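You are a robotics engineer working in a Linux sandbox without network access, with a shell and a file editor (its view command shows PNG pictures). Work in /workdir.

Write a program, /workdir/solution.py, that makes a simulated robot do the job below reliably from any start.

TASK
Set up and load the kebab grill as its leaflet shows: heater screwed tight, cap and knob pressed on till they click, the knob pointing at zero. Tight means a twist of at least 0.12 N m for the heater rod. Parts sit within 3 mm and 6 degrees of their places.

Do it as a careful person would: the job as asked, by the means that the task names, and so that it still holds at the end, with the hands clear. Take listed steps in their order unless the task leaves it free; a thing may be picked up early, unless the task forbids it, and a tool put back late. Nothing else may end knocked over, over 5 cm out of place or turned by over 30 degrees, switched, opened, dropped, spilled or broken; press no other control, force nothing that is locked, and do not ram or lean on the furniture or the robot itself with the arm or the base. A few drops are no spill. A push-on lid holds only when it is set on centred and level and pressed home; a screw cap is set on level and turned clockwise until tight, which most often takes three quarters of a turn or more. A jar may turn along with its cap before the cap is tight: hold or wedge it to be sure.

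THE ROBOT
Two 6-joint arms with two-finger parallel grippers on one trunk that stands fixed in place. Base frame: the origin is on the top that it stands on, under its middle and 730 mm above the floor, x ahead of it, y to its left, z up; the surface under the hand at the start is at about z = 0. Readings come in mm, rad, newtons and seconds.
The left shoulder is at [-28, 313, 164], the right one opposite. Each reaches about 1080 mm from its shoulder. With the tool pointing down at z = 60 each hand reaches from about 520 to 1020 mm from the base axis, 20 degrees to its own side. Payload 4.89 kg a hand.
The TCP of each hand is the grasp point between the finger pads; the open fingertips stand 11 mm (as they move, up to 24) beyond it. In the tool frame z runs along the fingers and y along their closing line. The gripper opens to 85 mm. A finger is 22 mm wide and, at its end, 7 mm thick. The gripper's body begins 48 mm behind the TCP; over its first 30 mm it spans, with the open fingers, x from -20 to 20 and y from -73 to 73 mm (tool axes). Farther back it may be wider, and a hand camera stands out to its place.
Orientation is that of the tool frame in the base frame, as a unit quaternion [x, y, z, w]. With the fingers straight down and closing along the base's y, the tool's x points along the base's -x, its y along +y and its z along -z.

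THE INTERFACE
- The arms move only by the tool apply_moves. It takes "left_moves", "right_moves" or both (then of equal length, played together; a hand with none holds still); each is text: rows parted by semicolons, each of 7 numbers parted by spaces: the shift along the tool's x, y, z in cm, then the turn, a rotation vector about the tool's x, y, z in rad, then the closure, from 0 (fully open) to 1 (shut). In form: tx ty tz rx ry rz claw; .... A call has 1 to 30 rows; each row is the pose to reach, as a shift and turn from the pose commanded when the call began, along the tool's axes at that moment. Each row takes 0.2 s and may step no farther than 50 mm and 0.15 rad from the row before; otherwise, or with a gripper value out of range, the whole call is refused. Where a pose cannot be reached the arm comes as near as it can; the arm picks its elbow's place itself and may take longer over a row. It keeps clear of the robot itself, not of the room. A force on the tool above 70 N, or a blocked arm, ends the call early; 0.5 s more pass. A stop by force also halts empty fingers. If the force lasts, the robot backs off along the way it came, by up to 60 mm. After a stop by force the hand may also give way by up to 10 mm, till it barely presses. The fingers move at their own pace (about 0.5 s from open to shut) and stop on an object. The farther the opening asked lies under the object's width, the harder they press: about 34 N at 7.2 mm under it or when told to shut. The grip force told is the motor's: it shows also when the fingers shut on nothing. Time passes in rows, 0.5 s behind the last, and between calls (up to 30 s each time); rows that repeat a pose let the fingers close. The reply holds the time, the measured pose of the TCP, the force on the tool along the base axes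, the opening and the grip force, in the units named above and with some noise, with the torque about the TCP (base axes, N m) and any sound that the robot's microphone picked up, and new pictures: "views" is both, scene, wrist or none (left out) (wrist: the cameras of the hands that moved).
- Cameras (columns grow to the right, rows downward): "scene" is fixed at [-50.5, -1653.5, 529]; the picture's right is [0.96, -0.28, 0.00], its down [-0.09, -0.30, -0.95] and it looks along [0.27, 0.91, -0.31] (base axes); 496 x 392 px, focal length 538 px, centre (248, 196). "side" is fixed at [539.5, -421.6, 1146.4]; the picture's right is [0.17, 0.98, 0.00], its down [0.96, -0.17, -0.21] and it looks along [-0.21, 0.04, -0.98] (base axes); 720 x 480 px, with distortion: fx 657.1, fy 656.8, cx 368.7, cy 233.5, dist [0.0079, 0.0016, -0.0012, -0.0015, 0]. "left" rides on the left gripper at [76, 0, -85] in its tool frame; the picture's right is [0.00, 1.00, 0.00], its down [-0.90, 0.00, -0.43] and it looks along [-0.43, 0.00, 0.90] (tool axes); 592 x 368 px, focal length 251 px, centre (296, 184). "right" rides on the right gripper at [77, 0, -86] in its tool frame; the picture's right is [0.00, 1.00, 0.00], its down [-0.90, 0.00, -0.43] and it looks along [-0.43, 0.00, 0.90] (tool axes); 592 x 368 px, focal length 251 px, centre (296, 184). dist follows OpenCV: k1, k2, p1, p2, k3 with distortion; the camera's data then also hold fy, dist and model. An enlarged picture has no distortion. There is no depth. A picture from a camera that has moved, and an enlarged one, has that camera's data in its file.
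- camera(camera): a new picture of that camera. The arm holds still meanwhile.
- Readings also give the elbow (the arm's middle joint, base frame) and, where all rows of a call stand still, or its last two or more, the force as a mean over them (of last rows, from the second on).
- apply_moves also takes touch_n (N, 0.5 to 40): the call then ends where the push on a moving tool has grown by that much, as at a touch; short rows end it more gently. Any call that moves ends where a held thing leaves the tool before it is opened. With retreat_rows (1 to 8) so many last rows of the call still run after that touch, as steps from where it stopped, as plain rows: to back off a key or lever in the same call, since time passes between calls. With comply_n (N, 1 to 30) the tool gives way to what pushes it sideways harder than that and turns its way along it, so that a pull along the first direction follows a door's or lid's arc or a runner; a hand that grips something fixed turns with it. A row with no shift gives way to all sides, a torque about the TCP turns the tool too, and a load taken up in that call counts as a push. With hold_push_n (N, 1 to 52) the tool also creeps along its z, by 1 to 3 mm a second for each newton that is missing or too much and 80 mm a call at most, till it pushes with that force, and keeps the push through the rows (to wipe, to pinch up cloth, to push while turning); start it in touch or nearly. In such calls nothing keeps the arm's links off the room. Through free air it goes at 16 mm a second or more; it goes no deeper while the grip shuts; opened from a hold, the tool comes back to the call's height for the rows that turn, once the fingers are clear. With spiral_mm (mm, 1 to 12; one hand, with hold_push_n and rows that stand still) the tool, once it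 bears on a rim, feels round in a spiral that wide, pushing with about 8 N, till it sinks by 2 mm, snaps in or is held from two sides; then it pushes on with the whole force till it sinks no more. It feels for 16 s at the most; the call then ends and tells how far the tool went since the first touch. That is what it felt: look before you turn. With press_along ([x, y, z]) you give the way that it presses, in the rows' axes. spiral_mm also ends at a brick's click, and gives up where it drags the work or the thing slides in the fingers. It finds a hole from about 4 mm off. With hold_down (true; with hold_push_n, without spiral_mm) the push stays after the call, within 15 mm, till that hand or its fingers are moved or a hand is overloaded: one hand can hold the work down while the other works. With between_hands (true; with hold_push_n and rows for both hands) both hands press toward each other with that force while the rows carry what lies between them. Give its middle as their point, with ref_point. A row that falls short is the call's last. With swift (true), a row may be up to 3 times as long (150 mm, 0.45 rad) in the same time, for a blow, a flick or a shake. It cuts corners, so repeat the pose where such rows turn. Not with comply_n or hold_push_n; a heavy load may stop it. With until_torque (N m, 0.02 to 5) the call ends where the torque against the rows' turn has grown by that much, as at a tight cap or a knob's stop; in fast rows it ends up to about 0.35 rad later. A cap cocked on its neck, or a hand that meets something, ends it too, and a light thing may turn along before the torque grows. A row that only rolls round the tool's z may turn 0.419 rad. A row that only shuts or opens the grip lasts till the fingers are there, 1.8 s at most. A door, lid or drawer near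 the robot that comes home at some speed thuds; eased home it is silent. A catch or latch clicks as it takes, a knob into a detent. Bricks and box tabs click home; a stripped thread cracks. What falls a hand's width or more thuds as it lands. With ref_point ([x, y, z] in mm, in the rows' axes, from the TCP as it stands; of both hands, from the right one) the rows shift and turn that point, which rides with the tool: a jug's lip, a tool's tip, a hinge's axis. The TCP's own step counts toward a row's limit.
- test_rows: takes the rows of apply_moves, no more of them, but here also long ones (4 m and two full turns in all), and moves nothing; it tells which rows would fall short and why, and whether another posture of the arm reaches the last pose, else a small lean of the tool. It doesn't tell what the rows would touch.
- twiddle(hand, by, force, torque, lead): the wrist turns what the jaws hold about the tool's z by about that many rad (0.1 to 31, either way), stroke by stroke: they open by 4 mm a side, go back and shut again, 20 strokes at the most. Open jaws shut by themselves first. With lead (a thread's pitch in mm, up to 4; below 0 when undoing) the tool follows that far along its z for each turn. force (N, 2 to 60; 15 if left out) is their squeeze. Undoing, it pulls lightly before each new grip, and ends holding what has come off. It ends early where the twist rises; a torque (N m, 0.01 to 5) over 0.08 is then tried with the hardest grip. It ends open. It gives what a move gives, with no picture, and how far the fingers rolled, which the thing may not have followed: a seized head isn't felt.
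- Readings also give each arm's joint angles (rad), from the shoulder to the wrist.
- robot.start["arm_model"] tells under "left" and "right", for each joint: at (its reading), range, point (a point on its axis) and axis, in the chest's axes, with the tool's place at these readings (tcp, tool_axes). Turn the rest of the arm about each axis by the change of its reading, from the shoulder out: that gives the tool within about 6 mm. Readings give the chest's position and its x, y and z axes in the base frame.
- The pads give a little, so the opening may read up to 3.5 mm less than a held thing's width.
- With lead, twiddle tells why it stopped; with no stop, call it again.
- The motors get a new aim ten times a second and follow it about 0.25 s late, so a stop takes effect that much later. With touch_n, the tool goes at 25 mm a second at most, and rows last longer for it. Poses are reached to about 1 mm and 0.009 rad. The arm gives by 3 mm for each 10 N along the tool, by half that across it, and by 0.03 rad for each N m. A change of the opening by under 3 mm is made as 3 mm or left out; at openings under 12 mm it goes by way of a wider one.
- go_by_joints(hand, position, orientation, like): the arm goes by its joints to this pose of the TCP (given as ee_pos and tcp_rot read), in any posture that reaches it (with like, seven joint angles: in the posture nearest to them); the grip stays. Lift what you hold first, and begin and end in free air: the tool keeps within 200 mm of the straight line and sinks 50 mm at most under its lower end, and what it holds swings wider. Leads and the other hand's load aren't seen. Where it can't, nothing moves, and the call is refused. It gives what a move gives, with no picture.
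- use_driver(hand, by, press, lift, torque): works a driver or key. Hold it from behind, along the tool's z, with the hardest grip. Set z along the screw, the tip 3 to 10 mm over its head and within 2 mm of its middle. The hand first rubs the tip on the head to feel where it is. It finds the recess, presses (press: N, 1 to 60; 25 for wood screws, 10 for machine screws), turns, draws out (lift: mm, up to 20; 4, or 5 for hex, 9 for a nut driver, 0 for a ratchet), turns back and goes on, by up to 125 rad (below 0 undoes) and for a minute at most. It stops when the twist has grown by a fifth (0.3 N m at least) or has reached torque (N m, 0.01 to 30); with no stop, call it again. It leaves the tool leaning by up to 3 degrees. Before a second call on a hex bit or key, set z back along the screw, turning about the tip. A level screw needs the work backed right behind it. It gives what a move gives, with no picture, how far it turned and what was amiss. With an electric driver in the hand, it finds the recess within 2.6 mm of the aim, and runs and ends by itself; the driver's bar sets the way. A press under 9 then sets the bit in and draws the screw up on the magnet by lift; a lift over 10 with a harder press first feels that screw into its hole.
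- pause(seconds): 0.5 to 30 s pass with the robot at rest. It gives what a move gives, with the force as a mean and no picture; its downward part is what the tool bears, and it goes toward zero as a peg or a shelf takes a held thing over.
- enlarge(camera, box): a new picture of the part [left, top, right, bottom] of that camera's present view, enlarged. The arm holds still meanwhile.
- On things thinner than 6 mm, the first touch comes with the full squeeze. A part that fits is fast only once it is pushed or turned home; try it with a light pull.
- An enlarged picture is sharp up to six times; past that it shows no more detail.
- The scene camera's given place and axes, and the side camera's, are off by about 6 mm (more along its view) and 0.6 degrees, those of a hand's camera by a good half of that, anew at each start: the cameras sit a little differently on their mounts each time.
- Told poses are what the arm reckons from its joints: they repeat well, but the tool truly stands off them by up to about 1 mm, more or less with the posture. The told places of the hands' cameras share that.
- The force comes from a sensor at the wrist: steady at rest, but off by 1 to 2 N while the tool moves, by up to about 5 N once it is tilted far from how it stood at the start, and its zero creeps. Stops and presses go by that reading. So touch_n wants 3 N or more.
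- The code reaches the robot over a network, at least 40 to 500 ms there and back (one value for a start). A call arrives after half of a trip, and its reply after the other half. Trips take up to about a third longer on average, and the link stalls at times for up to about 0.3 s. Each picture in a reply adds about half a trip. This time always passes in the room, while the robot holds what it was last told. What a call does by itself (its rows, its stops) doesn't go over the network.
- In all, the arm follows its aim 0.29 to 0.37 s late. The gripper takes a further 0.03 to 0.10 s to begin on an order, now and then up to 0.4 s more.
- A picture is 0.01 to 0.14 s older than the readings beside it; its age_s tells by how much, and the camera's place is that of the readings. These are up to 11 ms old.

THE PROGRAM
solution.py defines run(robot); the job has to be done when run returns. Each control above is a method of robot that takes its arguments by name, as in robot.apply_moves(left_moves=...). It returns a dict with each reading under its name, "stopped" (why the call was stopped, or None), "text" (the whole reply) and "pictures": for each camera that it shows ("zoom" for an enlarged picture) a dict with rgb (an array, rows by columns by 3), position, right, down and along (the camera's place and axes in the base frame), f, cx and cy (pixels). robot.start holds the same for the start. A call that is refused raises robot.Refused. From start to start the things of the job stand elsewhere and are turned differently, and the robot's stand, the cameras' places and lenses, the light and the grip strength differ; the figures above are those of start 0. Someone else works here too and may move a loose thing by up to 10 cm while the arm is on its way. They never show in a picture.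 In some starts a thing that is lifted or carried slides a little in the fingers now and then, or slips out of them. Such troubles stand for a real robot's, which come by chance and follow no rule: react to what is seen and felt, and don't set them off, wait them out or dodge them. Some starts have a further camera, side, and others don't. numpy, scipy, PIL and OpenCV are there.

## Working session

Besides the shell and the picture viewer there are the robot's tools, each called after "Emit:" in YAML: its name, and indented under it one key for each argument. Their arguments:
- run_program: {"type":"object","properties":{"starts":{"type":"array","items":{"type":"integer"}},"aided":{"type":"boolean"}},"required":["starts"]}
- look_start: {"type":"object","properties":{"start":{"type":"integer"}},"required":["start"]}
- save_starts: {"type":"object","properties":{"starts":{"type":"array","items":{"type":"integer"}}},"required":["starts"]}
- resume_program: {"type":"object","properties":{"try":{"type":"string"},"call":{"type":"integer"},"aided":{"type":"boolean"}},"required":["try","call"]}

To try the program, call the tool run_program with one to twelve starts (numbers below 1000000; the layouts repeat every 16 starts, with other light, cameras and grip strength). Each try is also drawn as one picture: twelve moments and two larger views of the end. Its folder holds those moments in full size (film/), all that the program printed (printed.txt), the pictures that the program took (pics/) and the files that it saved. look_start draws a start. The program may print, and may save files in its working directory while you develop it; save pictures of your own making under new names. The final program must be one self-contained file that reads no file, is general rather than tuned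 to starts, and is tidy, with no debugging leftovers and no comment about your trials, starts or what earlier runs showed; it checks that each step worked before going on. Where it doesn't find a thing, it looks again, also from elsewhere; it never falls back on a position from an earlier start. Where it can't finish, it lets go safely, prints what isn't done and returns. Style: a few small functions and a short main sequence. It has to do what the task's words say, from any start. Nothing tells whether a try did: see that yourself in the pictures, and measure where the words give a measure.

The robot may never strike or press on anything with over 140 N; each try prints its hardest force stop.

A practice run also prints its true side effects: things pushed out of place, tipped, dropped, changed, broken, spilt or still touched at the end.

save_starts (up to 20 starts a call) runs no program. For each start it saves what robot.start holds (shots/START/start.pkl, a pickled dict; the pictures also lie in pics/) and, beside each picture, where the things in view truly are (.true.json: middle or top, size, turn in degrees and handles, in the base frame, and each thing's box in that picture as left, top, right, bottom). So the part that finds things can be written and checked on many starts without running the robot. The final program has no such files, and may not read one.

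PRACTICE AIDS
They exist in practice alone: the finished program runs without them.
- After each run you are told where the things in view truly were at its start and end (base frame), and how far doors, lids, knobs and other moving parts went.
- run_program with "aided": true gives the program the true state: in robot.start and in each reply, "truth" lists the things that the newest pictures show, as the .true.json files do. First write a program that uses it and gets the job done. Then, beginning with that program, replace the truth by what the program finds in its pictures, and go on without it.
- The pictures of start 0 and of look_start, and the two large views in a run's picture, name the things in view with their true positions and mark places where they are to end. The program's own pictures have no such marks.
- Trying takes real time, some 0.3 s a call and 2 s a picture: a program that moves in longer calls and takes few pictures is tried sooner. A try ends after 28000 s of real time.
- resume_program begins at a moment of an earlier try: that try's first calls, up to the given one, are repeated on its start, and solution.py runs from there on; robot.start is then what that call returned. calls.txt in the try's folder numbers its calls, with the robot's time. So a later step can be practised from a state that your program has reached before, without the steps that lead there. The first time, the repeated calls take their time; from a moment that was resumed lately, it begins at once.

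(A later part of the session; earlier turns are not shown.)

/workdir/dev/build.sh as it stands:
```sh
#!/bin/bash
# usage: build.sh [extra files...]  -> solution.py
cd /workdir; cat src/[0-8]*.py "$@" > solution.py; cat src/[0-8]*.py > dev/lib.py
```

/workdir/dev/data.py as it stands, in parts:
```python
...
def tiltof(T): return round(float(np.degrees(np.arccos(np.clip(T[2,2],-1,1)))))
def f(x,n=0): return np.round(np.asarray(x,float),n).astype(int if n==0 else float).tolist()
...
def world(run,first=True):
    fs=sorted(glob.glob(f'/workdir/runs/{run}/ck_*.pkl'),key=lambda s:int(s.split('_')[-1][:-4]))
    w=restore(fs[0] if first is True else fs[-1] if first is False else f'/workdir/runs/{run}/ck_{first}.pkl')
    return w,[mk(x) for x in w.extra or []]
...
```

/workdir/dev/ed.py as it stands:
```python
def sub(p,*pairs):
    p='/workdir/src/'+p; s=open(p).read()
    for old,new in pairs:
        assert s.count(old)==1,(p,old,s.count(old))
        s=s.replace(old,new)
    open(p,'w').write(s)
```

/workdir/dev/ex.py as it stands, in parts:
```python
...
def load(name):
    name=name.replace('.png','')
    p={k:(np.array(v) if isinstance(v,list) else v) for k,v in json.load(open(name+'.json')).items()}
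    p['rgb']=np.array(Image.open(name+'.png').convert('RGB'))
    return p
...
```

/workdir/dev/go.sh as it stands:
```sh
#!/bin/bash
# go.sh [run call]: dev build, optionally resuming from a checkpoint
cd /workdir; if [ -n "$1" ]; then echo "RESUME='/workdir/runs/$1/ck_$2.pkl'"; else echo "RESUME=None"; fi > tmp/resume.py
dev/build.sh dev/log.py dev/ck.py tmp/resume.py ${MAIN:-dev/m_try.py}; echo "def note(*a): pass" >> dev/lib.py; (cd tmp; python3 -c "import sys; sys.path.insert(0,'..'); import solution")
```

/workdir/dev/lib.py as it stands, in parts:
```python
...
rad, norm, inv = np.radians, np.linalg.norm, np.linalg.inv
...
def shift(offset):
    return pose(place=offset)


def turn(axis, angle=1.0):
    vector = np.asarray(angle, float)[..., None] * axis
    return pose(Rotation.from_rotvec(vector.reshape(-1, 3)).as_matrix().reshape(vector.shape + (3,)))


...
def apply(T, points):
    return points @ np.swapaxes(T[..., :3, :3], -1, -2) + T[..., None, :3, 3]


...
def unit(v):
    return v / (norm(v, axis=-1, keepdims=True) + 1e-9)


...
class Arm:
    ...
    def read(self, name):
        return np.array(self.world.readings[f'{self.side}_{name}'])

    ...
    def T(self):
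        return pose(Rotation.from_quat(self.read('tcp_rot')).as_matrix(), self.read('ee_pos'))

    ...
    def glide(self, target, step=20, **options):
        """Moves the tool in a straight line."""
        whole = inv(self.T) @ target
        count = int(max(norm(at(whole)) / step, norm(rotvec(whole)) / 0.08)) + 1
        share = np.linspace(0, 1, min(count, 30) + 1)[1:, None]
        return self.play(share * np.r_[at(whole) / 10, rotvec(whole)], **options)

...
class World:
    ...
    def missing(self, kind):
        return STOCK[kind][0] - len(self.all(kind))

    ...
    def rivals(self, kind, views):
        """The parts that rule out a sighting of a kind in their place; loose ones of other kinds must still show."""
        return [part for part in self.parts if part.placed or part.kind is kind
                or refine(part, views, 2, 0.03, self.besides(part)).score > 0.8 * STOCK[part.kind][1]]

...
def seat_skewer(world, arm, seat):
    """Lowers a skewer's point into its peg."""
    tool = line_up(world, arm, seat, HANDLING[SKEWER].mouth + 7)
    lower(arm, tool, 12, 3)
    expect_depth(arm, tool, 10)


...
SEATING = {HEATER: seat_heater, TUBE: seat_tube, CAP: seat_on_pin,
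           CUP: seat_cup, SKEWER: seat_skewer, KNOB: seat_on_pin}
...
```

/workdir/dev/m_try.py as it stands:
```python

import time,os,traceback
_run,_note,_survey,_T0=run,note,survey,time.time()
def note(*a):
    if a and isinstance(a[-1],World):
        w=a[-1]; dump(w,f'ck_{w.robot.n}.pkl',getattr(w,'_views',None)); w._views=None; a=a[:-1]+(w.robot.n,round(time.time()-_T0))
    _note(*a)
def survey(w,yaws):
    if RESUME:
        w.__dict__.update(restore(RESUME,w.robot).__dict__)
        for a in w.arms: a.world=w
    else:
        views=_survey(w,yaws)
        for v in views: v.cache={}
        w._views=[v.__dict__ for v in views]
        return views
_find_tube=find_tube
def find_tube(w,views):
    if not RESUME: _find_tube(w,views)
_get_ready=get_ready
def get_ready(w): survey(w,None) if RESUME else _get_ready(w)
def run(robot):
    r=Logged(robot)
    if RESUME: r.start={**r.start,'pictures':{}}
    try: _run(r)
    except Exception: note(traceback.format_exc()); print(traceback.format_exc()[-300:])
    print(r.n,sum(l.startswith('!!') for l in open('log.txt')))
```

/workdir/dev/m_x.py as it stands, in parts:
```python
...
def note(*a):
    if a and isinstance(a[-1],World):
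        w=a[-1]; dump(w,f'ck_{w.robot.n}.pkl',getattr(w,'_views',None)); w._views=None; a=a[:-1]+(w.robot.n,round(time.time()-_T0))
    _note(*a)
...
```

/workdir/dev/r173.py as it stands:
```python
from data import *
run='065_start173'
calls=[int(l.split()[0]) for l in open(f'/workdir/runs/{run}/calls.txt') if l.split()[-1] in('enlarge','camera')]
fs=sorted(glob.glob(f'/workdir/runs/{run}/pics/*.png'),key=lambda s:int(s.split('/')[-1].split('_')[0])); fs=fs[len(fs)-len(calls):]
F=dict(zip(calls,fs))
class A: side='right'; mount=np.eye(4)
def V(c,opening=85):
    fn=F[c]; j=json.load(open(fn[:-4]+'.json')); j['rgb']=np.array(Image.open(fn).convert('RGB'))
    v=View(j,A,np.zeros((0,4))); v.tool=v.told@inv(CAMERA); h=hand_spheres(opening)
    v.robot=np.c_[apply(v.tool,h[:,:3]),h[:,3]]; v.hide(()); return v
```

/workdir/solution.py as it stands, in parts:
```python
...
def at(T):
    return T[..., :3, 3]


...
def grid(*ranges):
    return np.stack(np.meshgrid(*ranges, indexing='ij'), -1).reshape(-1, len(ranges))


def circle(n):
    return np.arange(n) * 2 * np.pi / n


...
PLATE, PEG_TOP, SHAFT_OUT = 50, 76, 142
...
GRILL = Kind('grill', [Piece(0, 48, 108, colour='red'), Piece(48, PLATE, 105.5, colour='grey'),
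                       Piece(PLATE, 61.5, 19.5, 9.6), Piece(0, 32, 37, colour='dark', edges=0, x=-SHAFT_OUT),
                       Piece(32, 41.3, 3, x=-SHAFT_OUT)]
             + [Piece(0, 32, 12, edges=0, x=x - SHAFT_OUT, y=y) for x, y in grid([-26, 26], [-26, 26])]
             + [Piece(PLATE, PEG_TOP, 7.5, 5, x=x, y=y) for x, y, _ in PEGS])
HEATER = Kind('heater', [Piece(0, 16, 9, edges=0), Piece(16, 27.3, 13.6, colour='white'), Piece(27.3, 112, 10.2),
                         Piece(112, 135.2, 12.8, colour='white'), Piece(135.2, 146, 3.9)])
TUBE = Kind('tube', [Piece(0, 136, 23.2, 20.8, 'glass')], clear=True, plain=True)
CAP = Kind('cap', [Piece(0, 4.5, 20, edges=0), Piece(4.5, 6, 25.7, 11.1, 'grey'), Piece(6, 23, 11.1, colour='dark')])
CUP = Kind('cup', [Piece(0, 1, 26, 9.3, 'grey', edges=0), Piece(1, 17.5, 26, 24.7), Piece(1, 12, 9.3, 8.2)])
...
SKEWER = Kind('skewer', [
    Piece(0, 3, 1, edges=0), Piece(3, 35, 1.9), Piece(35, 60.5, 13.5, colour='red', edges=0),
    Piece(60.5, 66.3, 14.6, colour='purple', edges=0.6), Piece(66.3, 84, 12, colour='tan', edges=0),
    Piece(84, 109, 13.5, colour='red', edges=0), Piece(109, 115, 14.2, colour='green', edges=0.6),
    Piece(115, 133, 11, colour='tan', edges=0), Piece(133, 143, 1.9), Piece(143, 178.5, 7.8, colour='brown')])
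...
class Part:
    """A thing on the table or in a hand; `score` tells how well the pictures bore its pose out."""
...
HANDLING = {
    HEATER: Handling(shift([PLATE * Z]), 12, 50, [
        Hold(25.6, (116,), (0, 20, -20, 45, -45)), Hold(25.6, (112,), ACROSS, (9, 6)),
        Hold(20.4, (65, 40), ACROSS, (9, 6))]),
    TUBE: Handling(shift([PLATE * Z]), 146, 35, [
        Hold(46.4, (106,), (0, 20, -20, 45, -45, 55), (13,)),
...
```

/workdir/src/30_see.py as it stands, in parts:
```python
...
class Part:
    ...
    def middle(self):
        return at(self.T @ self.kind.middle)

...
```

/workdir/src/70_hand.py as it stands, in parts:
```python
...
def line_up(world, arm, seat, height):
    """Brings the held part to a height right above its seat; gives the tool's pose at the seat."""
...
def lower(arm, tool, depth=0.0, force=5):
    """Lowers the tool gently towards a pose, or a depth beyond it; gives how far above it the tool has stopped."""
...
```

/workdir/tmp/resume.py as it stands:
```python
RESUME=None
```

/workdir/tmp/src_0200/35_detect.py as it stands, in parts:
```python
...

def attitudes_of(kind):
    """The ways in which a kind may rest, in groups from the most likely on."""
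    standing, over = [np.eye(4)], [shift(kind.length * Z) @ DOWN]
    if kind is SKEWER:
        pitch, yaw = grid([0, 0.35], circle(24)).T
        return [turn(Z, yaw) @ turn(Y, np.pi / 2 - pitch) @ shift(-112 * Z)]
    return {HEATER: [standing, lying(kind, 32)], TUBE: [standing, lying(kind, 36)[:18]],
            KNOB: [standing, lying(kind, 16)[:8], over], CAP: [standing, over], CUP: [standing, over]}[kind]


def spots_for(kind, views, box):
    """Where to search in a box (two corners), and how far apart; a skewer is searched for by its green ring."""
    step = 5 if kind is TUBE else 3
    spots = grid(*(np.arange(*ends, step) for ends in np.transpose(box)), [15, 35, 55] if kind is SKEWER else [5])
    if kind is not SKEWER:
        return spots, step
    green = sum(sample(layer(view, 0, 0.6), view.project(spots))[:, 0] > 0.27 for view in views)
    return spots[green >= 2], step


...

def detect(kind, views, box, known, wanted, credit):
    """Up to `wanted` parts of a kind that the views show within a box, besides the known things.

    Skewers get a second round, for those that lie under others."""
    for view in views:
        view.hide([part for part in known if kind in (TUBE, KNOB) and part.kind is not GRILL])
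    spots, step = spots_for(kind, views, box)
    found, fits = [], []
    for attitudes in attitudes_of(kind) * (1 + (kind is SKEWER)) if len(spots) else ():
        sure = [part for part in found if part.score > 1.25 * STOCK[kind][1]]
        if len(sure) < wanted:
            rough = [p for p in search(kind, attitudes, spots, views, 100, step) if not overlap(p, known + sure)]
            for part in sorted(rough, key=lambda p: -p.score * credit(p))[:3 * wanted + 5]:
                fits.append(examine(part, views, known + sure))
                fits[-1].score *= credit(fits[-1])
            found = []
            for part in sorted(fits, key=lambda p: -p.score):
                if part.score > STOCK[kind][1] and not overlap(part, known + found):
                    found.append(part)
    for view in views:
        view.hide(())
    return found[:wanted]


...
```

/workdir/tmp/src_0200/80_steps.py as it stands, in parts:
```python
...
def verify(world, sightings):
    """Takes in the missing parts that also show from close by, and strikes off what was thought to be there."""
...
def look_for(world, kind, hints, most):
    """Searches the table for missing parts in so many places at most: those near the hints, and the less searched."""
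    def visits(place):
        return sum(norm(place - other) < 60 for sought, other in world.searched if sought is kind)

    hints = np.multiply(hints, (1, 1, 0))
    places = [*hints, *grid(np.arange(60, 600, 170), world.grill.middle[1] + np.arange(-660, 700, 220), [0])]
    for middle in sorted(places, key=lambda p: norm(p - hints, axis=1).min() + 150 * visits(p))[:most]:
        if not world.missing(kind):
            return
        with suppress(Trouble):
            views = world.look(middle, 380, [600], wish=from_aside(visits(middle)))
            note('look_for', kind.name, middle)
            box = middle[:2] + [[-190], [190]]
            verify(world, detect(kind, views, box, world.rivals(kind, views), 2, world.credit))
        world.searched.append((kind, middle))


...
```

View /workdir/tmp/m.png

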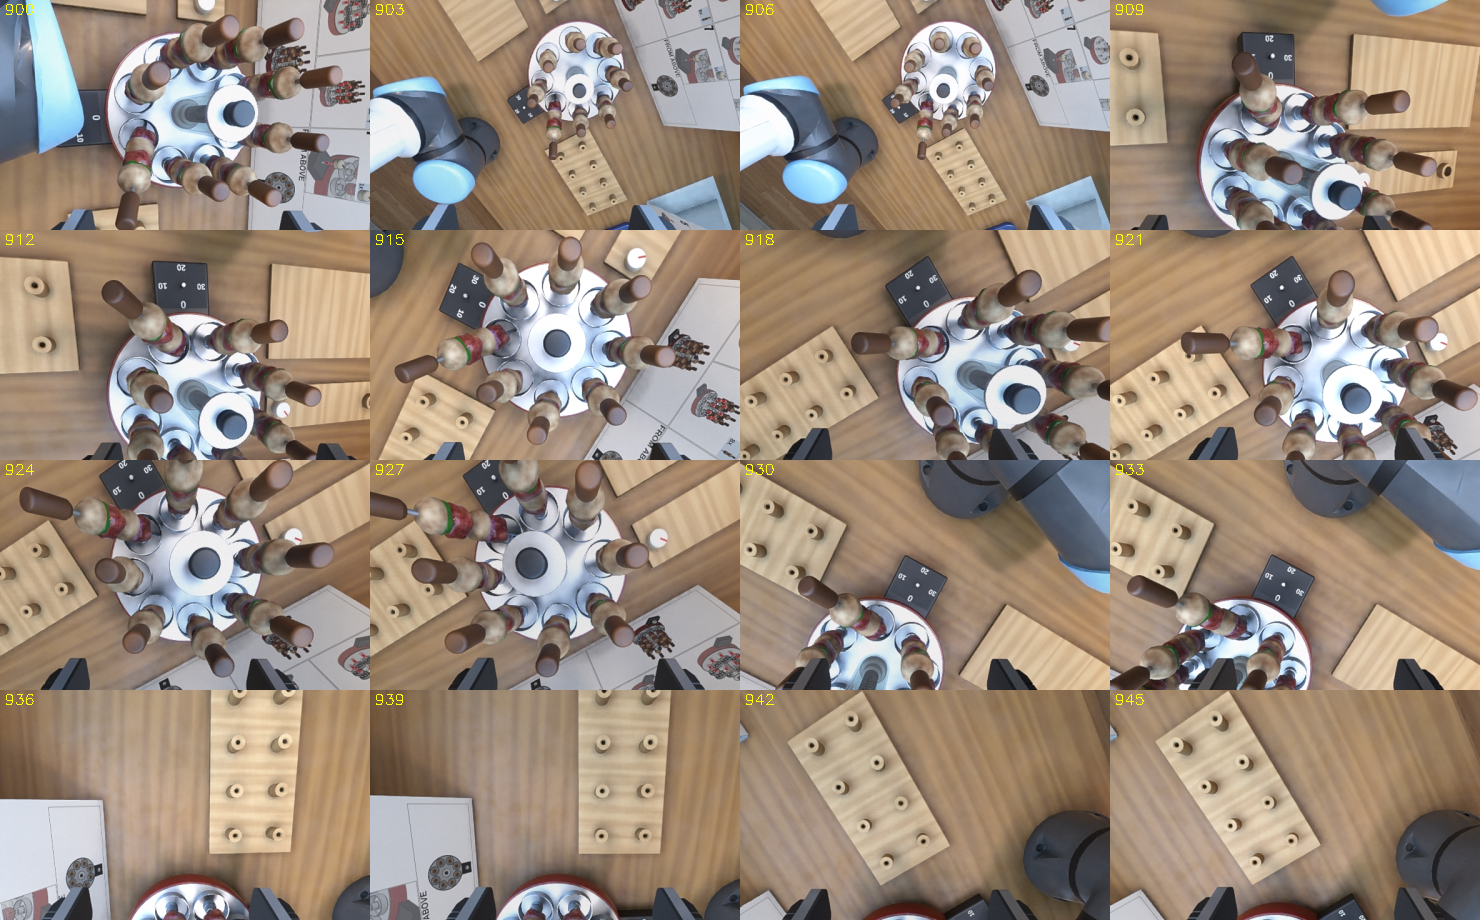

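```bash
cd /workdir/dev; cat > _b.py <<'EOF'
import re,glob,pickle,numpy as np
n=0
for lg in sorted(glob.glob('/workdir/runs/0[4-6]*/log.txt')):
    run=lg.split('/')[-2]
    if run<'044': continue
    fs=sorted(glob.glob(f'/workdir/runs/{run}/ck_*.pkl'),key=lambda s:int(s.split('_')[-1][:-4]))
    if not fs: continue
    n+=1
    G=None; L=open(lg).read().split('\n'); p=None
    for i,l in enumerate(L):
        if (m:=re.match(r'#(\d+) apply_moves (\w+) .* p=(\[[^]]*\])',l)): p=eval(m[3]); c=m[1]
        if l.startswith('!!') and ('not in the hand' in l or 'held up' in l and 'leav' in l or 'slip' in l or 'left the' in l):
            if G is None: G=pickle.load(open(fs[-1],'rb'))['parts'][0]['T'][:3,3]
            print(run,c,l[:90],p,'from grill %.0f'%np.linalg.norm(np.subtract(p,G)[:2]))
print(n)
EOF
python3 _b.py
```

```text
044_start37 295 !! 295 the cup is not in the hand [238.1, -150.8, 39.9] from grill 282
044_start39 377 !! 377 the cup is not in the hand [239.2, -321.0, 40.7] from grill 230
044_start40 294 !! 294 the cup is not in the hand [264.4, -200.6, 115.2] from grill 246
044_start40 864 !! 864 the skewer is not in the hand [339.2, -846.2, 89.0] from grill 412
044_start44 340 !! 340 the cap is not in the hand [589.4, 232.1, 33.9] from grill 334
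044_start47 221 !! 221 the cup is not in the hand [269.7, -106.0, 40.4] from grill 201
045_start34 105 !! 105 the heater is not in the hand [403.9, -35.1, 220.3] from grill 362
045_start34 533 !! 533 the right arm was held up: stopped in row 9 (right hand): the held thing left the t [488.7, -48.1, 290.5] from grill 365
045_start35 866 !! 866 the skewer is not in the hand [100.4, -941.6, 29.4] from grill 536
045_start35 973 !! 973 the skewer is not in the hand [395.3, -872.5, 80.6] from grill 380
045_start35 1002 !! 1002 the skewer is not in the hand [389.0, -867.8, 83.1] from grill 376
045_start35 1212 !! 1212 the knob is not in the hand [486.8, -314.3, 90.8] from grill 201
045_start41 231 !! 231 the cap is not in the hand [486.1, -153.6, 31.1] from grill 355
045_start41 366 !! 366 the right arm was held up: stopped in row 6 (right hand): the held thing left the t [270.9, -321.2, 123.8] from grill 215
045_start41 396 !! 396 the right arm was held up: stopped in row 5 (right hand): the held thing left the t [308.8, -334.2, 127.5] from grill 184
045_start41 1022 !! 1022 the right arm was held up: stopped in row 8 (right hand): the held thing left the  [357.5, -818.4, 248.6] from grill 324
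045_start41 1097 !! 1097 the skewer is not in the hand [330.5, -955.9, 88.9] from grill 464
046_start36 316 !! 316 the cup is not in the hand [275.4, 203.8, 40.0] from grill 314
046_start36 917 !! 917 the skewer is not in the hand [457.7, -393.4, 99.8] from grill 311
046_start36 1055 !! 1055 the skewer is not in the hand [455.7, -399.2, 45.1] from grill 316
046_start43 482 !! 482 the cup is not in the hand [237.3, 284.7, 41.0] from grill 385
047_start102 416 !! 416 the cup is not in the hand [104.7, 145.6, 29.6] from grill 395
047_start102 541 !! 541 the cup is not in the hand [114.6, 263.6, 42.3] from grill 482
047_start102 654 !! 654 the right arm was held up: stopped in row 6 (right hand): the held thing left the t [467.5, -219.5, 183.8] from grill 121
047_start104 366 !! 366 the left arm was held up: stopped in row 7 (left hand): the held thing left the too [290.9, -297.5, 130.6] from grill 147
047_start109 921 !! 921 the skewer is not in the hand [262.6, -673.7, 120.2] from grill 311
047_start109 1148 !! 1148 the knob is not in the hand [424.8, -230.5, 39.4] from grill 163
047_start111 333 !! 333 the cup is not in the hand [252.6, 18.1, 39.8] from grill 322
048_start112 373 !! 373 the cup is not in the hand [315.6, -185.4, 102.8] from grill 249
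048_start112 596 !! 596 the cup is not in the hand [480.1, 42.9, 30.1] from grill 486
048_start112 685 !! 685 the right arm was held up: stopped in row 8 (right hand): the held thing left the t [279.5, -156.0, 151.9] from grill 287
048_start112 983 !! 983 the skewer is not in the hand [129.8, -768.0, 36.6] from grill 413
048_start112 1010 !! 1010 the skewer is not in the hand [140.9, -758.2, 33.7] from grill 399
048_start112 1037 !! 1037 the skewer is not in the hand [145.7, -759.4, 29.8] from grill 397
048_start112 1064 !! 1064 the skewer is not in the hand [145.2, -760.4, 29.8] from grill 398
048_start112 1091 !! 1091 the skewer is not in the hand [145.9, -761.2, 30.3] from grill 398
048_start112 1118 !! 1118 the skewer is not in the hand [146.9, -760.9, 29.5] from grill 397
048_start112 1147 !! 1147 the skewer is not in the hand [146.8, -761.0, 29.6] from grill 398
048_start112 1174 !! 1174 the skewer is not in the hand [147.2, -761.1, 30.3] from grill 397
048_start114 276 !! 276 the cup is not in the hand [316.7, -209.0, 39.6] from grill 197
048_start114 751 !! 751 the skewer is not in the hand [321.6, -57.3, 110.4] from grill 343
048_start114 956 !! 956 the right arm was held up: stopped in row 20 (right hand): the held thing left the  [412.8, -744.3, 483.4] from grill 350
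048_start114 1046 !! 1046 the right arm was held up: stopped in row 10 (right hand): the held thing left the [269.9, -626.9, 315.2] from grill 255
048_start115 343 !! 343 the cup is not in the hand [225.5, -191.4, 40.2] from grill 336
048_start115 372 !! 372 the cup is not in the hand [239.2, -243.2, 115.6] from grill 284
048_start115 536 !! 536 the right arm was held up: stopped in row 10 (right hand): the held thing left the  [539.9, -178.2, 246.6] from grill 343
048_start115 653 !! 653 the cup is not in the hand [283.1, -304.7, 43.4] from grill 209
048_start115 914 !! 914 the right arm was held up: stopped in row 8 (right hand): the held thing left the t [509.4, -139.8, 281.4] from grill 366
048_start119 636 !! 636 the skewer is not in the hand [401.0, -800.6, 103.0] from grill 313
048_start119 696 !! 696 the right arm was held up: stopped in row 6 (right hand): the held thing left the t [420.1, -856.0, 212.6] from grill 369
049_start128 545 !! 545 the cup is not in the hand [478.8, 39.8, 30.5] from grill 483
049_start128 704 !! 704 the skewer is not in the hand [136.9, -754.7, 110.4] from grill 398
049_start140 437 !! 437 the cup is not in the hand [271.6, 367.8, 41.1] from grill 389
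049_start141 481 !! 481 the cup is not in the hand [109.7, 2.3, 31.2] from grill 483
049_start141 821 !! 821 the right arm was held up: stopped in row 21 (right hand): the held thing left the  [424.3, -666.6, 263.6] from grill 278
049_start141 955 !! 955 the right arm was held up: stopped in row 8 (right hand): the held thing left the t [316.2, -594.4, 294.2] from grill 217
051_start130 776 !! 776 the skewer is not in the hand [109.8, -699.3, 30.6] from grill 406
051_start131 295 !! 295 the cup is not in the hand [242.1, -322.9, 41.0] from grill 216
051_start134 691 !! 691 the skewer is not in the hand [201.2, -39.2, 102.0] from grill 202
051_start144 332 !! 332 the cup is not in the hand [239.5, -238.0, 40.8] from grill 231
051_start152 480 !! 480 the cup is not in the hand [366.1, 28.9, 30.3] from grill 461
052_start135 967 !! 967 the right arm was held up: stopped in row 19 (right hand): the held thing left the  [205.4, -773.7, 289.4] from grill 322
052_start137 222 !! 222 the cap is not in the hand [488.0, -153.5, 31.4] from grill 361
052_start138 731 !! 731 the skewer is not in the hand [482.6, -90.2, 100.7] from grill 370
052_start138 1160 !! 1160 the skewer is not in the hand [230.9, -581.7, 54.8] from grill 185
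052_start138 1277 !! 1277 the right arm was held up: stopped in row 9 (right hand): the held thing left the  [454.9, -138.1, 320.1] from grill 315
052_start139 200 !! 200 the cap is not in the hand [583.8, 202.2, 33.4] from grill 374
052_start142 359 !! 359 the cup is not in the hand [309.4, 245.7, 39.9] from grill 273
054_start154 508 !! 508 the cup is not in the hand [419.3, -10.6, 107.0] from grill 425
054_start154 673 !! 673 the right arm was held up: stopped in row 10 (right hand): the held thing left the  [512.1, -456.5, 497.1] from grill 172
054_start154 1067 !! 1067 the right arm was held up: stopped in row 5 (right hand): the held thing left the  [370.6, -626.7, 272.2] from grill 200
054_start154 1169 !! 1169 the right arm was held up: stopped in row 11 (right hand): the held thing left the [473.7, -679.5, 107.6] from grill 283
055_start146 231 !! 231 the cup is not in the hand [317.3, -207.5, 40.3] from grill 198
055_start148 242 !! 242 the cup is not in the hand [163.1, 33.1, 90.5] from grill 250
055_start148 308 !! 308 the cup is not in the hand [319.0, 152.9, 39.7] from grill 255
055_start148 962 !! 962 the skewer is not in the hand [160.1, 124.0, 90.6] from grill 309
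055_start150 414 !! 414 the cup is not in the hand [288.5, 230.3, 40.5] from grill 386
055_start150 833 !! 833 the right arm was held up: stopped in row 6 (right hand): the held thing left the t [397.1, -430.3, 225.5] from grill 286
055_start150 930 !! 930 the skewer is not in the hand [204.6, -17.4, 85.0] from grill 214
055_start170 365 !! 365 the cup is not in the hand [212.2, -272.1, 116.9] from grill 202
055_start170 680 !! 680 the skewer is not in the hand [100.3, -794.8, 41.4] from grill 435
055_start170 802 !! 802 the left arm was held up: stopped in row 5 (left hand): the held thing left the too [449.2, -208.0, 263.0] from grill 249
055_start184 770 !! 770 the skewer is not in the hand [454.9, -604.7, 30.3] from grill 207
061_start146 938 !! 938 the knob is not in the hand [491.1, -242.7, 27.1] from grill 191
061_start151 415 !! 415 the cup is not in the hand [314.9, -195.8, 39.8] from grill 312
061_start184 486 !! 486 the cup is not in the hand [369.3, 28.9, 31.2] from grill 462
062_start158 303 !! 303 the cup is not in the hand [234.0, 173.5, 39.8] from grill 242
062_start159 764 !! 764 the skewer is not in the hand [56.3, -715.4, 90.8] from grill 506
062_start159 944 !! 944 the skewer is not in the hand [384.5, -678.6, 104.8] from grill 387
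062_start162 293 !! 293 the cup is not in the hand [234.2, -80.6, 115.3] from grill 344
062_start162 327 !! 327 the cup is not in the hand [233.2, -80.6, 52.4] from grill 344
062_start200 226 !! 226 the cap is not in the hand [464.5, -160.8, 106.9] from grill 297
063_start163 261 !! 261 the cup is not in the hand [316.0, -321.1, 40.5] from grill 185
063_start163 711 !! 711 the skewer is not in the hand [482.2, -158.4, 84.0] from grill 354
063_start163 807 !! 807 the skewer is not in the hand [222.1, -767.9, 117.5] from grill 312
063_start164 279 !! 279 the cup is not in the hand [320.8, 152.2, 40.3] from grill 254
063_start165 380 !! 380 the cup is not in the hand [142.4, -205.8, 42.9] from grill 297
063_start166 670 !! 670 the left arm was held up: stopped in row 7 (left hand): the held thing left the too [445.6, -147.7, 321.9] from grill 71
063_start166 828 !! 828 the left arm was held up: stopped in row 16 (left hand): the held thing left the to [268.2, -192.6, 276.4] from grill 117
063_start166 981 !! 981 the right arm was held up: stopped in row 8 (right hand): the held thing left the t [159.8, 54.2, 282.1] from grill 292
064_start166 76 !! 76 the left arm was held up: stopped in row 12 (left hand): the held thing left the too [291.6, -43.2, 199.2] from grill 132
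064_start166 220 !! 220 the skewer is not in the hand [443.9, -440.0, 43.0] from grill 303
064_start166 316 !! 316 the right arm was held up: stopped in row 18 (right hand): the held thing left the  [215.8, 93.2, 361.6] from grill 287
75
```

```bash
cd /workdir/dev; cat > _e.py <<'EOF'
from ed import sub
sub('35_detect.py',('''def attitudes_of(kind):
    """The ways in which a kind may rest, in groups from the most likely on."""''','''def attitudes_of(kind, aloft=False):
    """The ways in which a kind may rest, on the table or aloft on the grill, in groups from the most likely on."""'''),
("grid([0, 0.35], circle(24)).T","grid([-0.3, 0, 0.35, 0.7, 1, 1.3] if aloft else [0, 0.35], circle(24)).T"),
("def spots_for(kind, views, box):","def spots_for(kind, views, box, aloft):"),
("""    spots = grid(*(np.arange(*ends, step) for ends in np.transpose(box)), [15, 35, 55] if kind is SKEWER else [5])
""","""    heights = np.arange(15, 170 if aloft else 60, 20) if kind is SKEWER else [5 + PLATE * aloft]
    spots = grid(*(np.arange(*ends, step) for ends in np.transpose(box)), heights)
"""),
("def detect(kind, views, box, known, wanted, credit):","def detect(kind, views, box, known, wanted, credit, aloft=False):"),
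("spots_for(kind, views, box)\n","spots_for(kind, views, box, aloft)\n"),
("in attitudes_of(kind) * (1","in attitudes_of(kind, aloft) * (1"))
EOF
python3 _e.py; ./go.sh; cp ../tmp/final_0200.py ../solution.py; cat > _a.py <<'EOF'
from r173 import *
M,G=pickle.load(open('/workdir/tmp/173.pkl','rb')); A.mount=M
seats=G@HANDLING[SKEWER].seats
known=[Part(GRILL,G)]+[Part(SKEWER,s) for k,s in enumerate(seats) if k!=4]+[Part(CAP,G@HANDLING[CAP].seats[0]),Part(HEATER,G@HANDLING[HEATER].seats[0]),Part(TUBE,G@HANDLING[HEATER].seats[0])]+[Part(CUP,s) for s in seats]
for p in known: p.placed=True
box=at(G)[:2]+[[-190],[190]]
for pair in ((918,921),(924,927),(930,933),(936,939),(903,906),(909,912),(894,897)):
    vs=[V(c) for c in pair]; t=time.time()
    n=len(spots_for(SKEWER,vs,box,True)[0])
    r=detect(SKEWER,vs,box,known,4,lambda p:1,True)
    print(pair,n,round(time.time()-t,1),[(round(p.score,2),f(p.middle),tiltof(p.T)) for p in r])
EOF
python3 _a.py
```

```text
(918, 921) 6 8.9 [(np.float64(0.36), [313, -441, 134], 31)]
(924, 927) 10 7.9 [(np.float64(0.35), [313, -441, 135], 30)]
(930, 933) 5 8.9 [(np.float64(0.31), [312, -442, 131], 31)]
(936, 939) 0 0.2 []
(903, 906) 10 8.0 [(np.float64(0.3), [313, -442, 133], 29), (np.float64(0.23), [302, -457, 124], 15)]
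(909, 912) 1 3.7 []
(894, 897) 47 14.7 []
```

```bash
cd /workdir/dev; cat > _e.py <<'EOF'
from ed import sub
sub('35_detect.py',("[5 + PLATE * aloft]","[5]"),
('''"""The ways in which a kind may rest, on the table or aloft on the grill, in groups from the most likely on."""''','''"""The ways in which a kind may rest, in groups from the most likely on; aloft, a skewer may lean at any angle."""'''))
sub('80_steps.py',("""            box = middle[:2] + [[-190], [190]]
            verify(world, detect(kind, views, box, world.rivals(kind, views), 2, world.credit))
""","""            for centre, aloft in [(middle, False)] + [(world.grill.middle, True)] * (kind is SKEWER):
                box = centre[:2] + [[-190], [190]]
                if world.missing(kind):
                    verify(world, detect(kind, views, box, world.rivals(kind, views), 2, world.credit, aloft))
"""),
('''"""Searches the table for missing parts in so many places at most: those near the hints, and the less searched."""''',
'''"""Searches the table for missing parts in so many places at most: those near the hints, and the less searched.

    A skewer is also looked for on the grill."""'''))
EOF
python3 _e.py; ls ../runs/061_start157/ck_*; grep -n "^==\|^leg\|^relay" ../runs/061_start157/log.txt | tail -26 | cut -c1-120; cat m_y.py m_z.py | tail -30; cat s.sh t.sh c.sh
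```

```text
../runs/061_start157/ck_102.pkl
../runs/061_start157/ck_145.pkl
../runs/061_start157/ck_182.pkl
../runs/061_start157/ck_218.pkl
../runs/061_start157/ck_249.pkl
../runs/061_start157/ck_281.pkl
../runs/061_start157/ck_315.pkl
../runs/061_start157/ck_344.pkl
../runs/061_start157/ck_378.pkl
../runs/061_start157/ck_418.pkl
../runs/061_start157/ck_451.pkl
../runs/061_start157/ck_486.pkl
../runs/061_start157/ck_547.pkl
../runs/061_start157/ck_606.pkl
../runs/061_start157/ck_668.pkl
../runs/061_start157/ck_726.pkl
../runs/061_start157/ck_790.pkl
../runs/061_start157/ck_822.pkl
../runs/061_start157/ck_877.pkl
../runs/061_start157/ck_934.pkl
../runs/061_start157/ck_979.pkl
760:leg 3.25 right [-0.64, 0.0, -0.77] 30.0
793:== skewer 6 606 1471
803:leg inf left [0.64, 0.0, -0.77] 30.0
804:relay 11.97 right [-0.88, 0.23, -0.42] [579.25, 29.93, 14.6] [-1.0, 0.0, 0.0]
837:leg 3.74 right [-0.64, 0.0, -0.77] 30.0
871:== skewer 5 668 1612
882:leg inf left [0.64, 0.0, -0.77] 30.0
883:relay 5.83 right [-0.87, -0.5, -0.0] [609.25, 30.26, 14.6] [-1.0, 0.0, 0.0]
912:leg 3.86 right [-0.64, 0.0, -0.77] 30.0
945:== skewer 4 726 1746
955:leg inf left [0.64, 0.0, -0.77] 30.0
956:relay 13.37 right [-0.97, -0.26, -0.0] [490.0, 119.1, 14.6] [-0.0, -1.0, 0.0]
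985:leg 4.36 left [-0.62, 0.17, -0.77] 30.0
1028:== skewer 3 790 1883
1040:leg 3.82 right [-0.62, 0.17, -0.77] 30.0
1071:== skewer 2 822 1947
1081:leg inf left [0.64, 0.0, -0.77] 30.0
1082:relay 5.64 right [-1.0, 0.0, -0.0] [504.62, -523.63, 14.6] [-0.5, -0.87, 0.0]
1110:leg 2.89 right [-0.64, 0.0, -0.77] 30.0
1142:== skewer 1 877 2055
1154:leg inf left [0.64, 0.0, -0.77] 30.0
1155:relay 7.98 right [-0.97, -0.26, -0.0] [504.62, -523.6, 14.6] [-0.5, -0.87, 0.0]
1183:leg 4.47 right [-0.56, 0.0, -0.83] 30.0
1215:== skewer 0 934 2165
1236:leg 4.47 left [0.13, -0.22, -0.97] 44.0
1282:== knob 0 979 2284
    _note(*a)
def survey(w,yaws):
    if RESUME:
        w.__dict__.update(restore(RESUME,w.robot).__dict__)
        for a in w.arms: a.world=w
    else:
        views=_survey(w,yaws)
        for v in views: v.cache={}
        w._views=[v.__dict__ for v in views]
        return views
_find_tube=find_tube
def find_tube(w,views):
    if not RESUME: _find_tube(w,views)
_get_ready=get_ready
def get_ready(w): survey(w,None) if RESUME else _get_ready(w)
def run(robot):
    r=Logged(robot)
    if RESUME: r.start={**r.start,'pictures':{}}
    try: _run(r)
    except Exception: note(traceback.format_exc()); print(traceback.format_exc()[-300:])
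    print(r.n,sum(l.startswith('!!') for l in open('log.txt')))
PATIENCE=7
def fill(w,kind): pass

import traceback
def run(robot):
    r=Logged(robot); w=World(r)
    try: survey(w)
    except Exception: note(traceback.format_exc()); print(traceback.format_exc()[-500:])
    dump(w,f'ck_{r.n}.pkl',None)
#!/bin/bash
# s.sh run-prefix: troubles of each try
for r in /workdir/runs/$1*; do echo "$(basename $r): $(grep -E '^== stock' $r/log.txt | cut -c10-27) relays $(grep -c '^relay' $r/log.txt) last $(grep '^==' $r/log.txt | tail -1)"; grep -E '^(!!|again|Traceback)|heard: thud' $r/log.txt | sed -E 's/^(#[0-9]+).*heard: thud.*/\1 THUD/; s/the (left|right) arm was held up: stopped in row [0-9]+ \([a-z ]*\): /\1 HELD /; s/; the commanded.*//; s/^!! //; s/the //g' | cut -c1-70 | uniq -c | sed -E 's/^ +1 //; s/^ +([0-9]+) /\1x /' | tr '\n' ';' | cut -c1-${W:-700}; echo; done
#!/bin/bash
# t.sh run from [to]: terse trace
awk -v a=$2 -v b=${3:-99999} '/^#/{n=substr($1,2)+0} n>=a&&n<=b&&/^(!!|==|relay|leg|inspect|look_for|again|mark|grill)/' /workdir/runs/$1/log.txt | sed -E 's/, /,/g; s/np.float64//g; s/array//g; s/([0-9]{2,})\.[0-9]+/\1/g; s/(\.[0-9])[0-9]+/\1/g; s/-0\.0/0/g; s/\.0\b//g; s/inspect /i /; s/skewer/sk/; s/ moved.*//; s/leg inf.*/INF/' | tr '\n' ';' | cut -c1-${W:-1500}; echo
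#!/bin/bash
W=${W:-600} /workdir/dev/lg.sh "$@" | sed -E "s/,'press_along': \[[^]]*\]//; s/\{'touch_n': ([0-9]+)\}/T\1/; s/the force on the tool changed.*/TOUCH/; s/; the commanded pose.*//; s/stopped in row ([0-9]+) \([a-z ]*\)/stop\1/; s/ hardest press of base.*//" | cut -c1-${C:-190}
```

```bash
cd /workdir/dev; cat m_try.py > m_x.py; cat >> m_x.py <<'EOF'

_done=[]
def _miss(world,arm,seat):
    key=tuple(at(seat).round())
    if key in _done: return seat_skewer(world,arm,seat)
    ang=[np.pi,np.pi/2,0,-2.3][len(_done)%4]; _done.append(key)
    tool=line_up(world,arm,seat,33)
    out=unit((at(world.grill.T@seat)-at(world.grill.T))*(1,1,0))
    tool=shift(16*apply(turn(Z,ang),out[None])[0])@tool
    arm.glide(shift(33*Z)@tool,6); lower(arm,tool,0,3); note('== MISS',ang)
SEATING[SKEWER]=_miss
EOF
MAIN=dev/m_x.py ./go.sh 061_start157 726
```

```text
(no output)
```

Emit:
resume_program:
  try: "061_start157"
  call: 726

```text
start 157: the program ran to its end; ended at 2678 s after 526 calls; force stops 0; side effects: none; picture: runs/066_start157/film.png
truly, at the start (base frame, mm): grill base middle [357.0, -391.0, 38.0], turned -89.0 degrees; drip cup middle [105.0, -84.0, 9.0], turned -33.0 degrees; lamb skewer middle [384.0, -603.0, 15.0], turned -177.0 degrees; drip cup middle [313.0, -225.0, 19.0], turned 90.0 degrees; lamb skewer middle [375.0, -810.0, 18.0], turned 144.0 degrees; drip cup middle [291.0, -153.0, 19.0], turned -91.0 degrees; lamb skewer middle [410.0, -705.0, 17.0], turned -61.0 degrees; drip cup middle [274.0, -68.0, 19.0], turned 71.0 degrees; lamb skewer middle [434.0, -575.0, 15.0], turned 32.0 degrees; drip cup middle [101.0, 5.0, 9.0], turned -110.0 degrees; lamb skewer middle [172.0, -462.0, 15.0], turned -6.0 degrees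; drip cup middle [167.0, -324.0, 9.0], turned -81.0 degrees; lamb skewer middle [195.0, -646.0, 15.0], turned -19.0 degrees; drip cup middle [67.0, -260.0, 9.0], turned 157.0 degrees; lamb skewer middle [301.0, -622.0, 32.0], turned 142.0 degrees; drip cup middle [431.0, 62.0, 9.0], turned -125.0 degrees
truly, at the end (base frame, mm): grill base middle [358.0, -392.0, 38.0], turned -90.0 degrees; drip cup middle [361.0, -324.0, 59.0], turned 90.0 degrees; lamb skewer middle [460.0, -423.0, 139.0], turned -137.0 degrees; drip cup middle [459.0, -419.0, 59.0], turned 16.0 degrees; lamb skewer middle [319.0, -367.0, 139.0], turned -69.0 degrees; drip cup middle [420.0, -460.0, 59.0], turned 17.0 degrees; lamb skewer middle [359.0, -320.0, 139.0], turned -154.0 degrees; drip cup middle [418.0, -323.0, 59.0], turned -7.0 degrees; lamb skewer middle [459.0, -367.0, 139.0], turned 16.0 degrees; drip cup middle [322.0, -364.0, 59.0], turned 12.0 degrees; lamb skewer middle [420.0, -327.0, 139.0], turned 30.0 degrees; drip cup middle [458.0, -363.0, 59.0], turned -59.0 degrees; lamb skewer middle [365.0, -460.0, 139.0], turned 45.0 degrees; drip cup middle [363.0, -460.0, 59.0], turned 20.0 degrees; lamb skewer middle [421.0, -463.0, 139.0], turned 115.0 degrees; drip cup middle [322.0, -420.0, 59.0], turned -116.0 degrees
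The grill is set up and loaded.
526 8
```

```bash
cd /workdir/dev; ./s.sh 066; W=4000 ./t.sh 066_start157 0; grep "^  hand\|^confirm\|^check" ../runs/066_start157/log.txt | cut -c1-110
```

```text
066_start157: [1, 1, 1, 8, 1, 8] relays 4 last == knob 0 523 2135
66 skewer does not sit right;75 a skewer is not where it was seen;130 skewer does not sit right;140 a skewer is not where it was seen;279 skewer does not sit right;288 a skewer is not where it was seen;364 skewer does not sit right;373 a skewer is not where it was seen;

== stock [1,1,1,8,1,8] 0 1134;i sk [487,-660,14] [-0.8,-0.4,0] 0.4;INF;relay 13 right [-0.9,-0.2,0] [520,119,14] [0,-1,0];i sk [513,121,14] [0,-1,0] 0.4;leg 2.1 left [-0.6,0,-0.7] 30;== MISS 3.1;!! 66 the sk does not sit right;== sk 4 66 1246;grill 0.5 [0,-0.1,0] -0.1;i sk [337,-306,48] [0.1,-0.1,0.9] 0;!! 75 a sk is not where it was seen;== sk 4 75 1266;grill 0.4 [-0.1,-0.1,0] -0.1;look_for sk [360,-323,0];inspect? sk [369,-345,56] 0.3 [369,-347,56] 0.3;i sk [372,-344,56] [-0.1,0.5,0.8] 0.3;leg 1.9 left [0.1,0.6,-0.7] 30;== MISS 1.5;!! 130 the sk does not sit right;== sk 4 130 1365;grill 0.3 [-1.5,0.3,0] 0.3;i sk [358,-436,54] [0.1,-0.1,0.9] 0.1;!! 140 a sk is not where it was seen;== sk 4 140 1385;grill 0.3 [-1.7,0.9,0] 0.1;look_for sk [361,-460,0];inspect? sk [362,-469,72] 0.3 [362,-471,75] 0.3;i sk [362,-471,79] [-0.1,0.9,0] 0.3;leg 2.3 left [-0.5,0.3,-0.7] 30;== sk 3 186 1473;i sk [225,-560,14] [-0.3,-0.9,0] 0.4;leg 6.4 right [-0.6,0.1,-0.7] 23;== sk 2 216 1533;i sk [320,-881,23] [0.5,0.8,0] 0.4;INF;relay 5.6 right [-1,0,0] [504,-523,14] [-0.5,-0.8,0];i sk [504,-523,14] [-0.5,-0.8,0] 0.4;leg 2.8 right [-0.6,0,-0.7] 30;== MISS 0;!! 279 the sk does not sit right;== sk 2 279 1638;grill 0.4 [-0.8,-0.2,0] 0;i sk [329,-362,42] [-0.1,0,0.9] 0;!!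 288 a sk is not where it was seen;== sk 2 288 1660;grill 0.4 [-0.8,-0.2,0] 0;look_for sk [400,-390,0];inspect? sk [280,-374,43] 0.4 [278,-375,35] 0.4;i sk [278,-375,35] [-0.6,0.7,-0.1] 0.4;INF;relay 8.8 right [-0.9,0,-0.4] [85,-258,14] [0.5,0.8,0];i sk [84,-258,14] [0.4,0.8,0] 0.4;leg 2.1 right [-0.6,0,-0.7] 30;== MISS -2.3;!! 364 the sk does not sit right;== sk 2 364 1783;grill 0.3 [-1,-0.3,0] -0.2;i sk [332,-420,52] [-0.2,0,0.9] 0;!! 373 a sk is not where it was seen;== sk 2 373 1803;grill 0.3 [-0.9,-0.3,0] -0.3;look_for sk [230,-390,0];inspect? sk [306,-364,77] 0.1 [326,-395,55] 0.4;i sk [327,-396,55] [-0.1,-0.5,0.8] 0.4;leg 3.1 right [-0.5,0.3,-0.7] 30;== sk 1 418 1893;i sk [158,-862,14] [0.9,0.3,0] 0.4;INF;relay 7.9 right [-0.9,-0.2,0] [504,-523,14] [-0.5,-0.8,0];i sk [505,-524,14] [-0.5,-0.8,0] 0.4;leg 4.4 right [-0.5,0,-0.8] 30;== sk 0 475 1997;i knob [428,-232,10] [0,0,1] 0.7;leg 4.5 left [0.1,-0.2,-0.9] 44;mark -0.2;== knob 0 523 2135;

check skewer 0.29 [-0.96, -1.28, 0.0]
check skewer 0.28 [1.1, 0.1, 0.0]
  hand 0 0.26 [0.01, 0.03, -0.01] [-0.25, -0.47, 0.04]
confirm skewer 0.08 [-0.07, 0.11, -0.0] [-4.6, 0.6, -0.0]
confirm skewer 0.04 [0.19, 0.03, -0.0] [-2.08, 3.46, 0.0]
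check skewer 0.23 [-2.81, 0.99, 0.0]
  hand 5 0.24 [-1.88, -0.25, 6.39] [0.47, 1.59, -0.47]
  hand 0 0.24 [-0.04, 0.17, -0.01] [-0.13, -0.52, 0.03]
confirm skewer 0.04 [0.05, 0.13, 0.0] [-2.4, 1.22, 0.0]
confirm skewer 0.03 [-0.31, 0.01, 0.0] [-2.05, -0.71, 0.0]
check skewer 0.28 [1.61, -0.46, 0.0]
  hand 0 0.24 [1.49, -0.16, 0.02] [-0.12, -0.04, 0.04]
confirm skewer 0.29 [-0.32, 0.16, 0.0] [-0.68, 0.16, 0.0]
check skewer 0.33 [-0.89, 0.17, 0.0]
  hand 1 0.25 [1.49, -0.46, 0.02] [-0.18, -0.7, 0.04]
confirm skewer 0.29 [-0.34, 0.21, 0.0] [-1.31, -1.88, 0.0]
check skewer 0.38 [0.03, 0.23, 0.0]
check skewer 0.35 [-0.05, 0.06, 0.0]
  hand 0 0.27 [0.22, -0.27, -0.01] [-0.39, 0.47, 0.09]
confirm skewer 0.05 [0.23, 0.02, 0.0] [0.06, -1.47, -0.0]
confirm skewer 0.04 [0.13, -0.04, 0.0] [3.35, -1.07, -0.0]
check skewer 0.34 [0.36, -0.07, 0.0]
check skewer 0.36 [0.49, -0.46, 0.0]
  hand 0 0.24 [0.4, -0.96, -0.01] [-0.06, 0.0, -0.01]
confirm skewer 0.09 [-0.13, 0.02, 0.0] [1.78, 0.34, -0.0]
confirm skewer 0.04 [0.07, -0.09, 0.0] [2.29, -3.05, -0.0]
check skewer 0.36 [0.44, -0.79, 0.0]
  hand 0 0.26 [-0.17, -0.58, -0.03] [-0.32, -0.03, 0.08]
confirm skewer 0.32 [-0.12, 0.1, 0.0] [-1.29, -0.82, -0.0]
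check skewer 0.31 [-0.18, 0.6, 0.0]
check skewer 0.34 [-0.41, 0.74, 0.0]
  hand 0 0.28 [-0.22, -0.42, 0.01] [-0.3, 0.02, 0.03]
confirm skewer 0.33 [-0.22, -0.21, 0.0] [-2.41, 2.94, 0.0]
check knob 0.3 [0.85, -0.7, 0.0]
  hand 0 0.3 [-0.42, 0.13, 0.07] [0.04, 0.34, -0.02]
```

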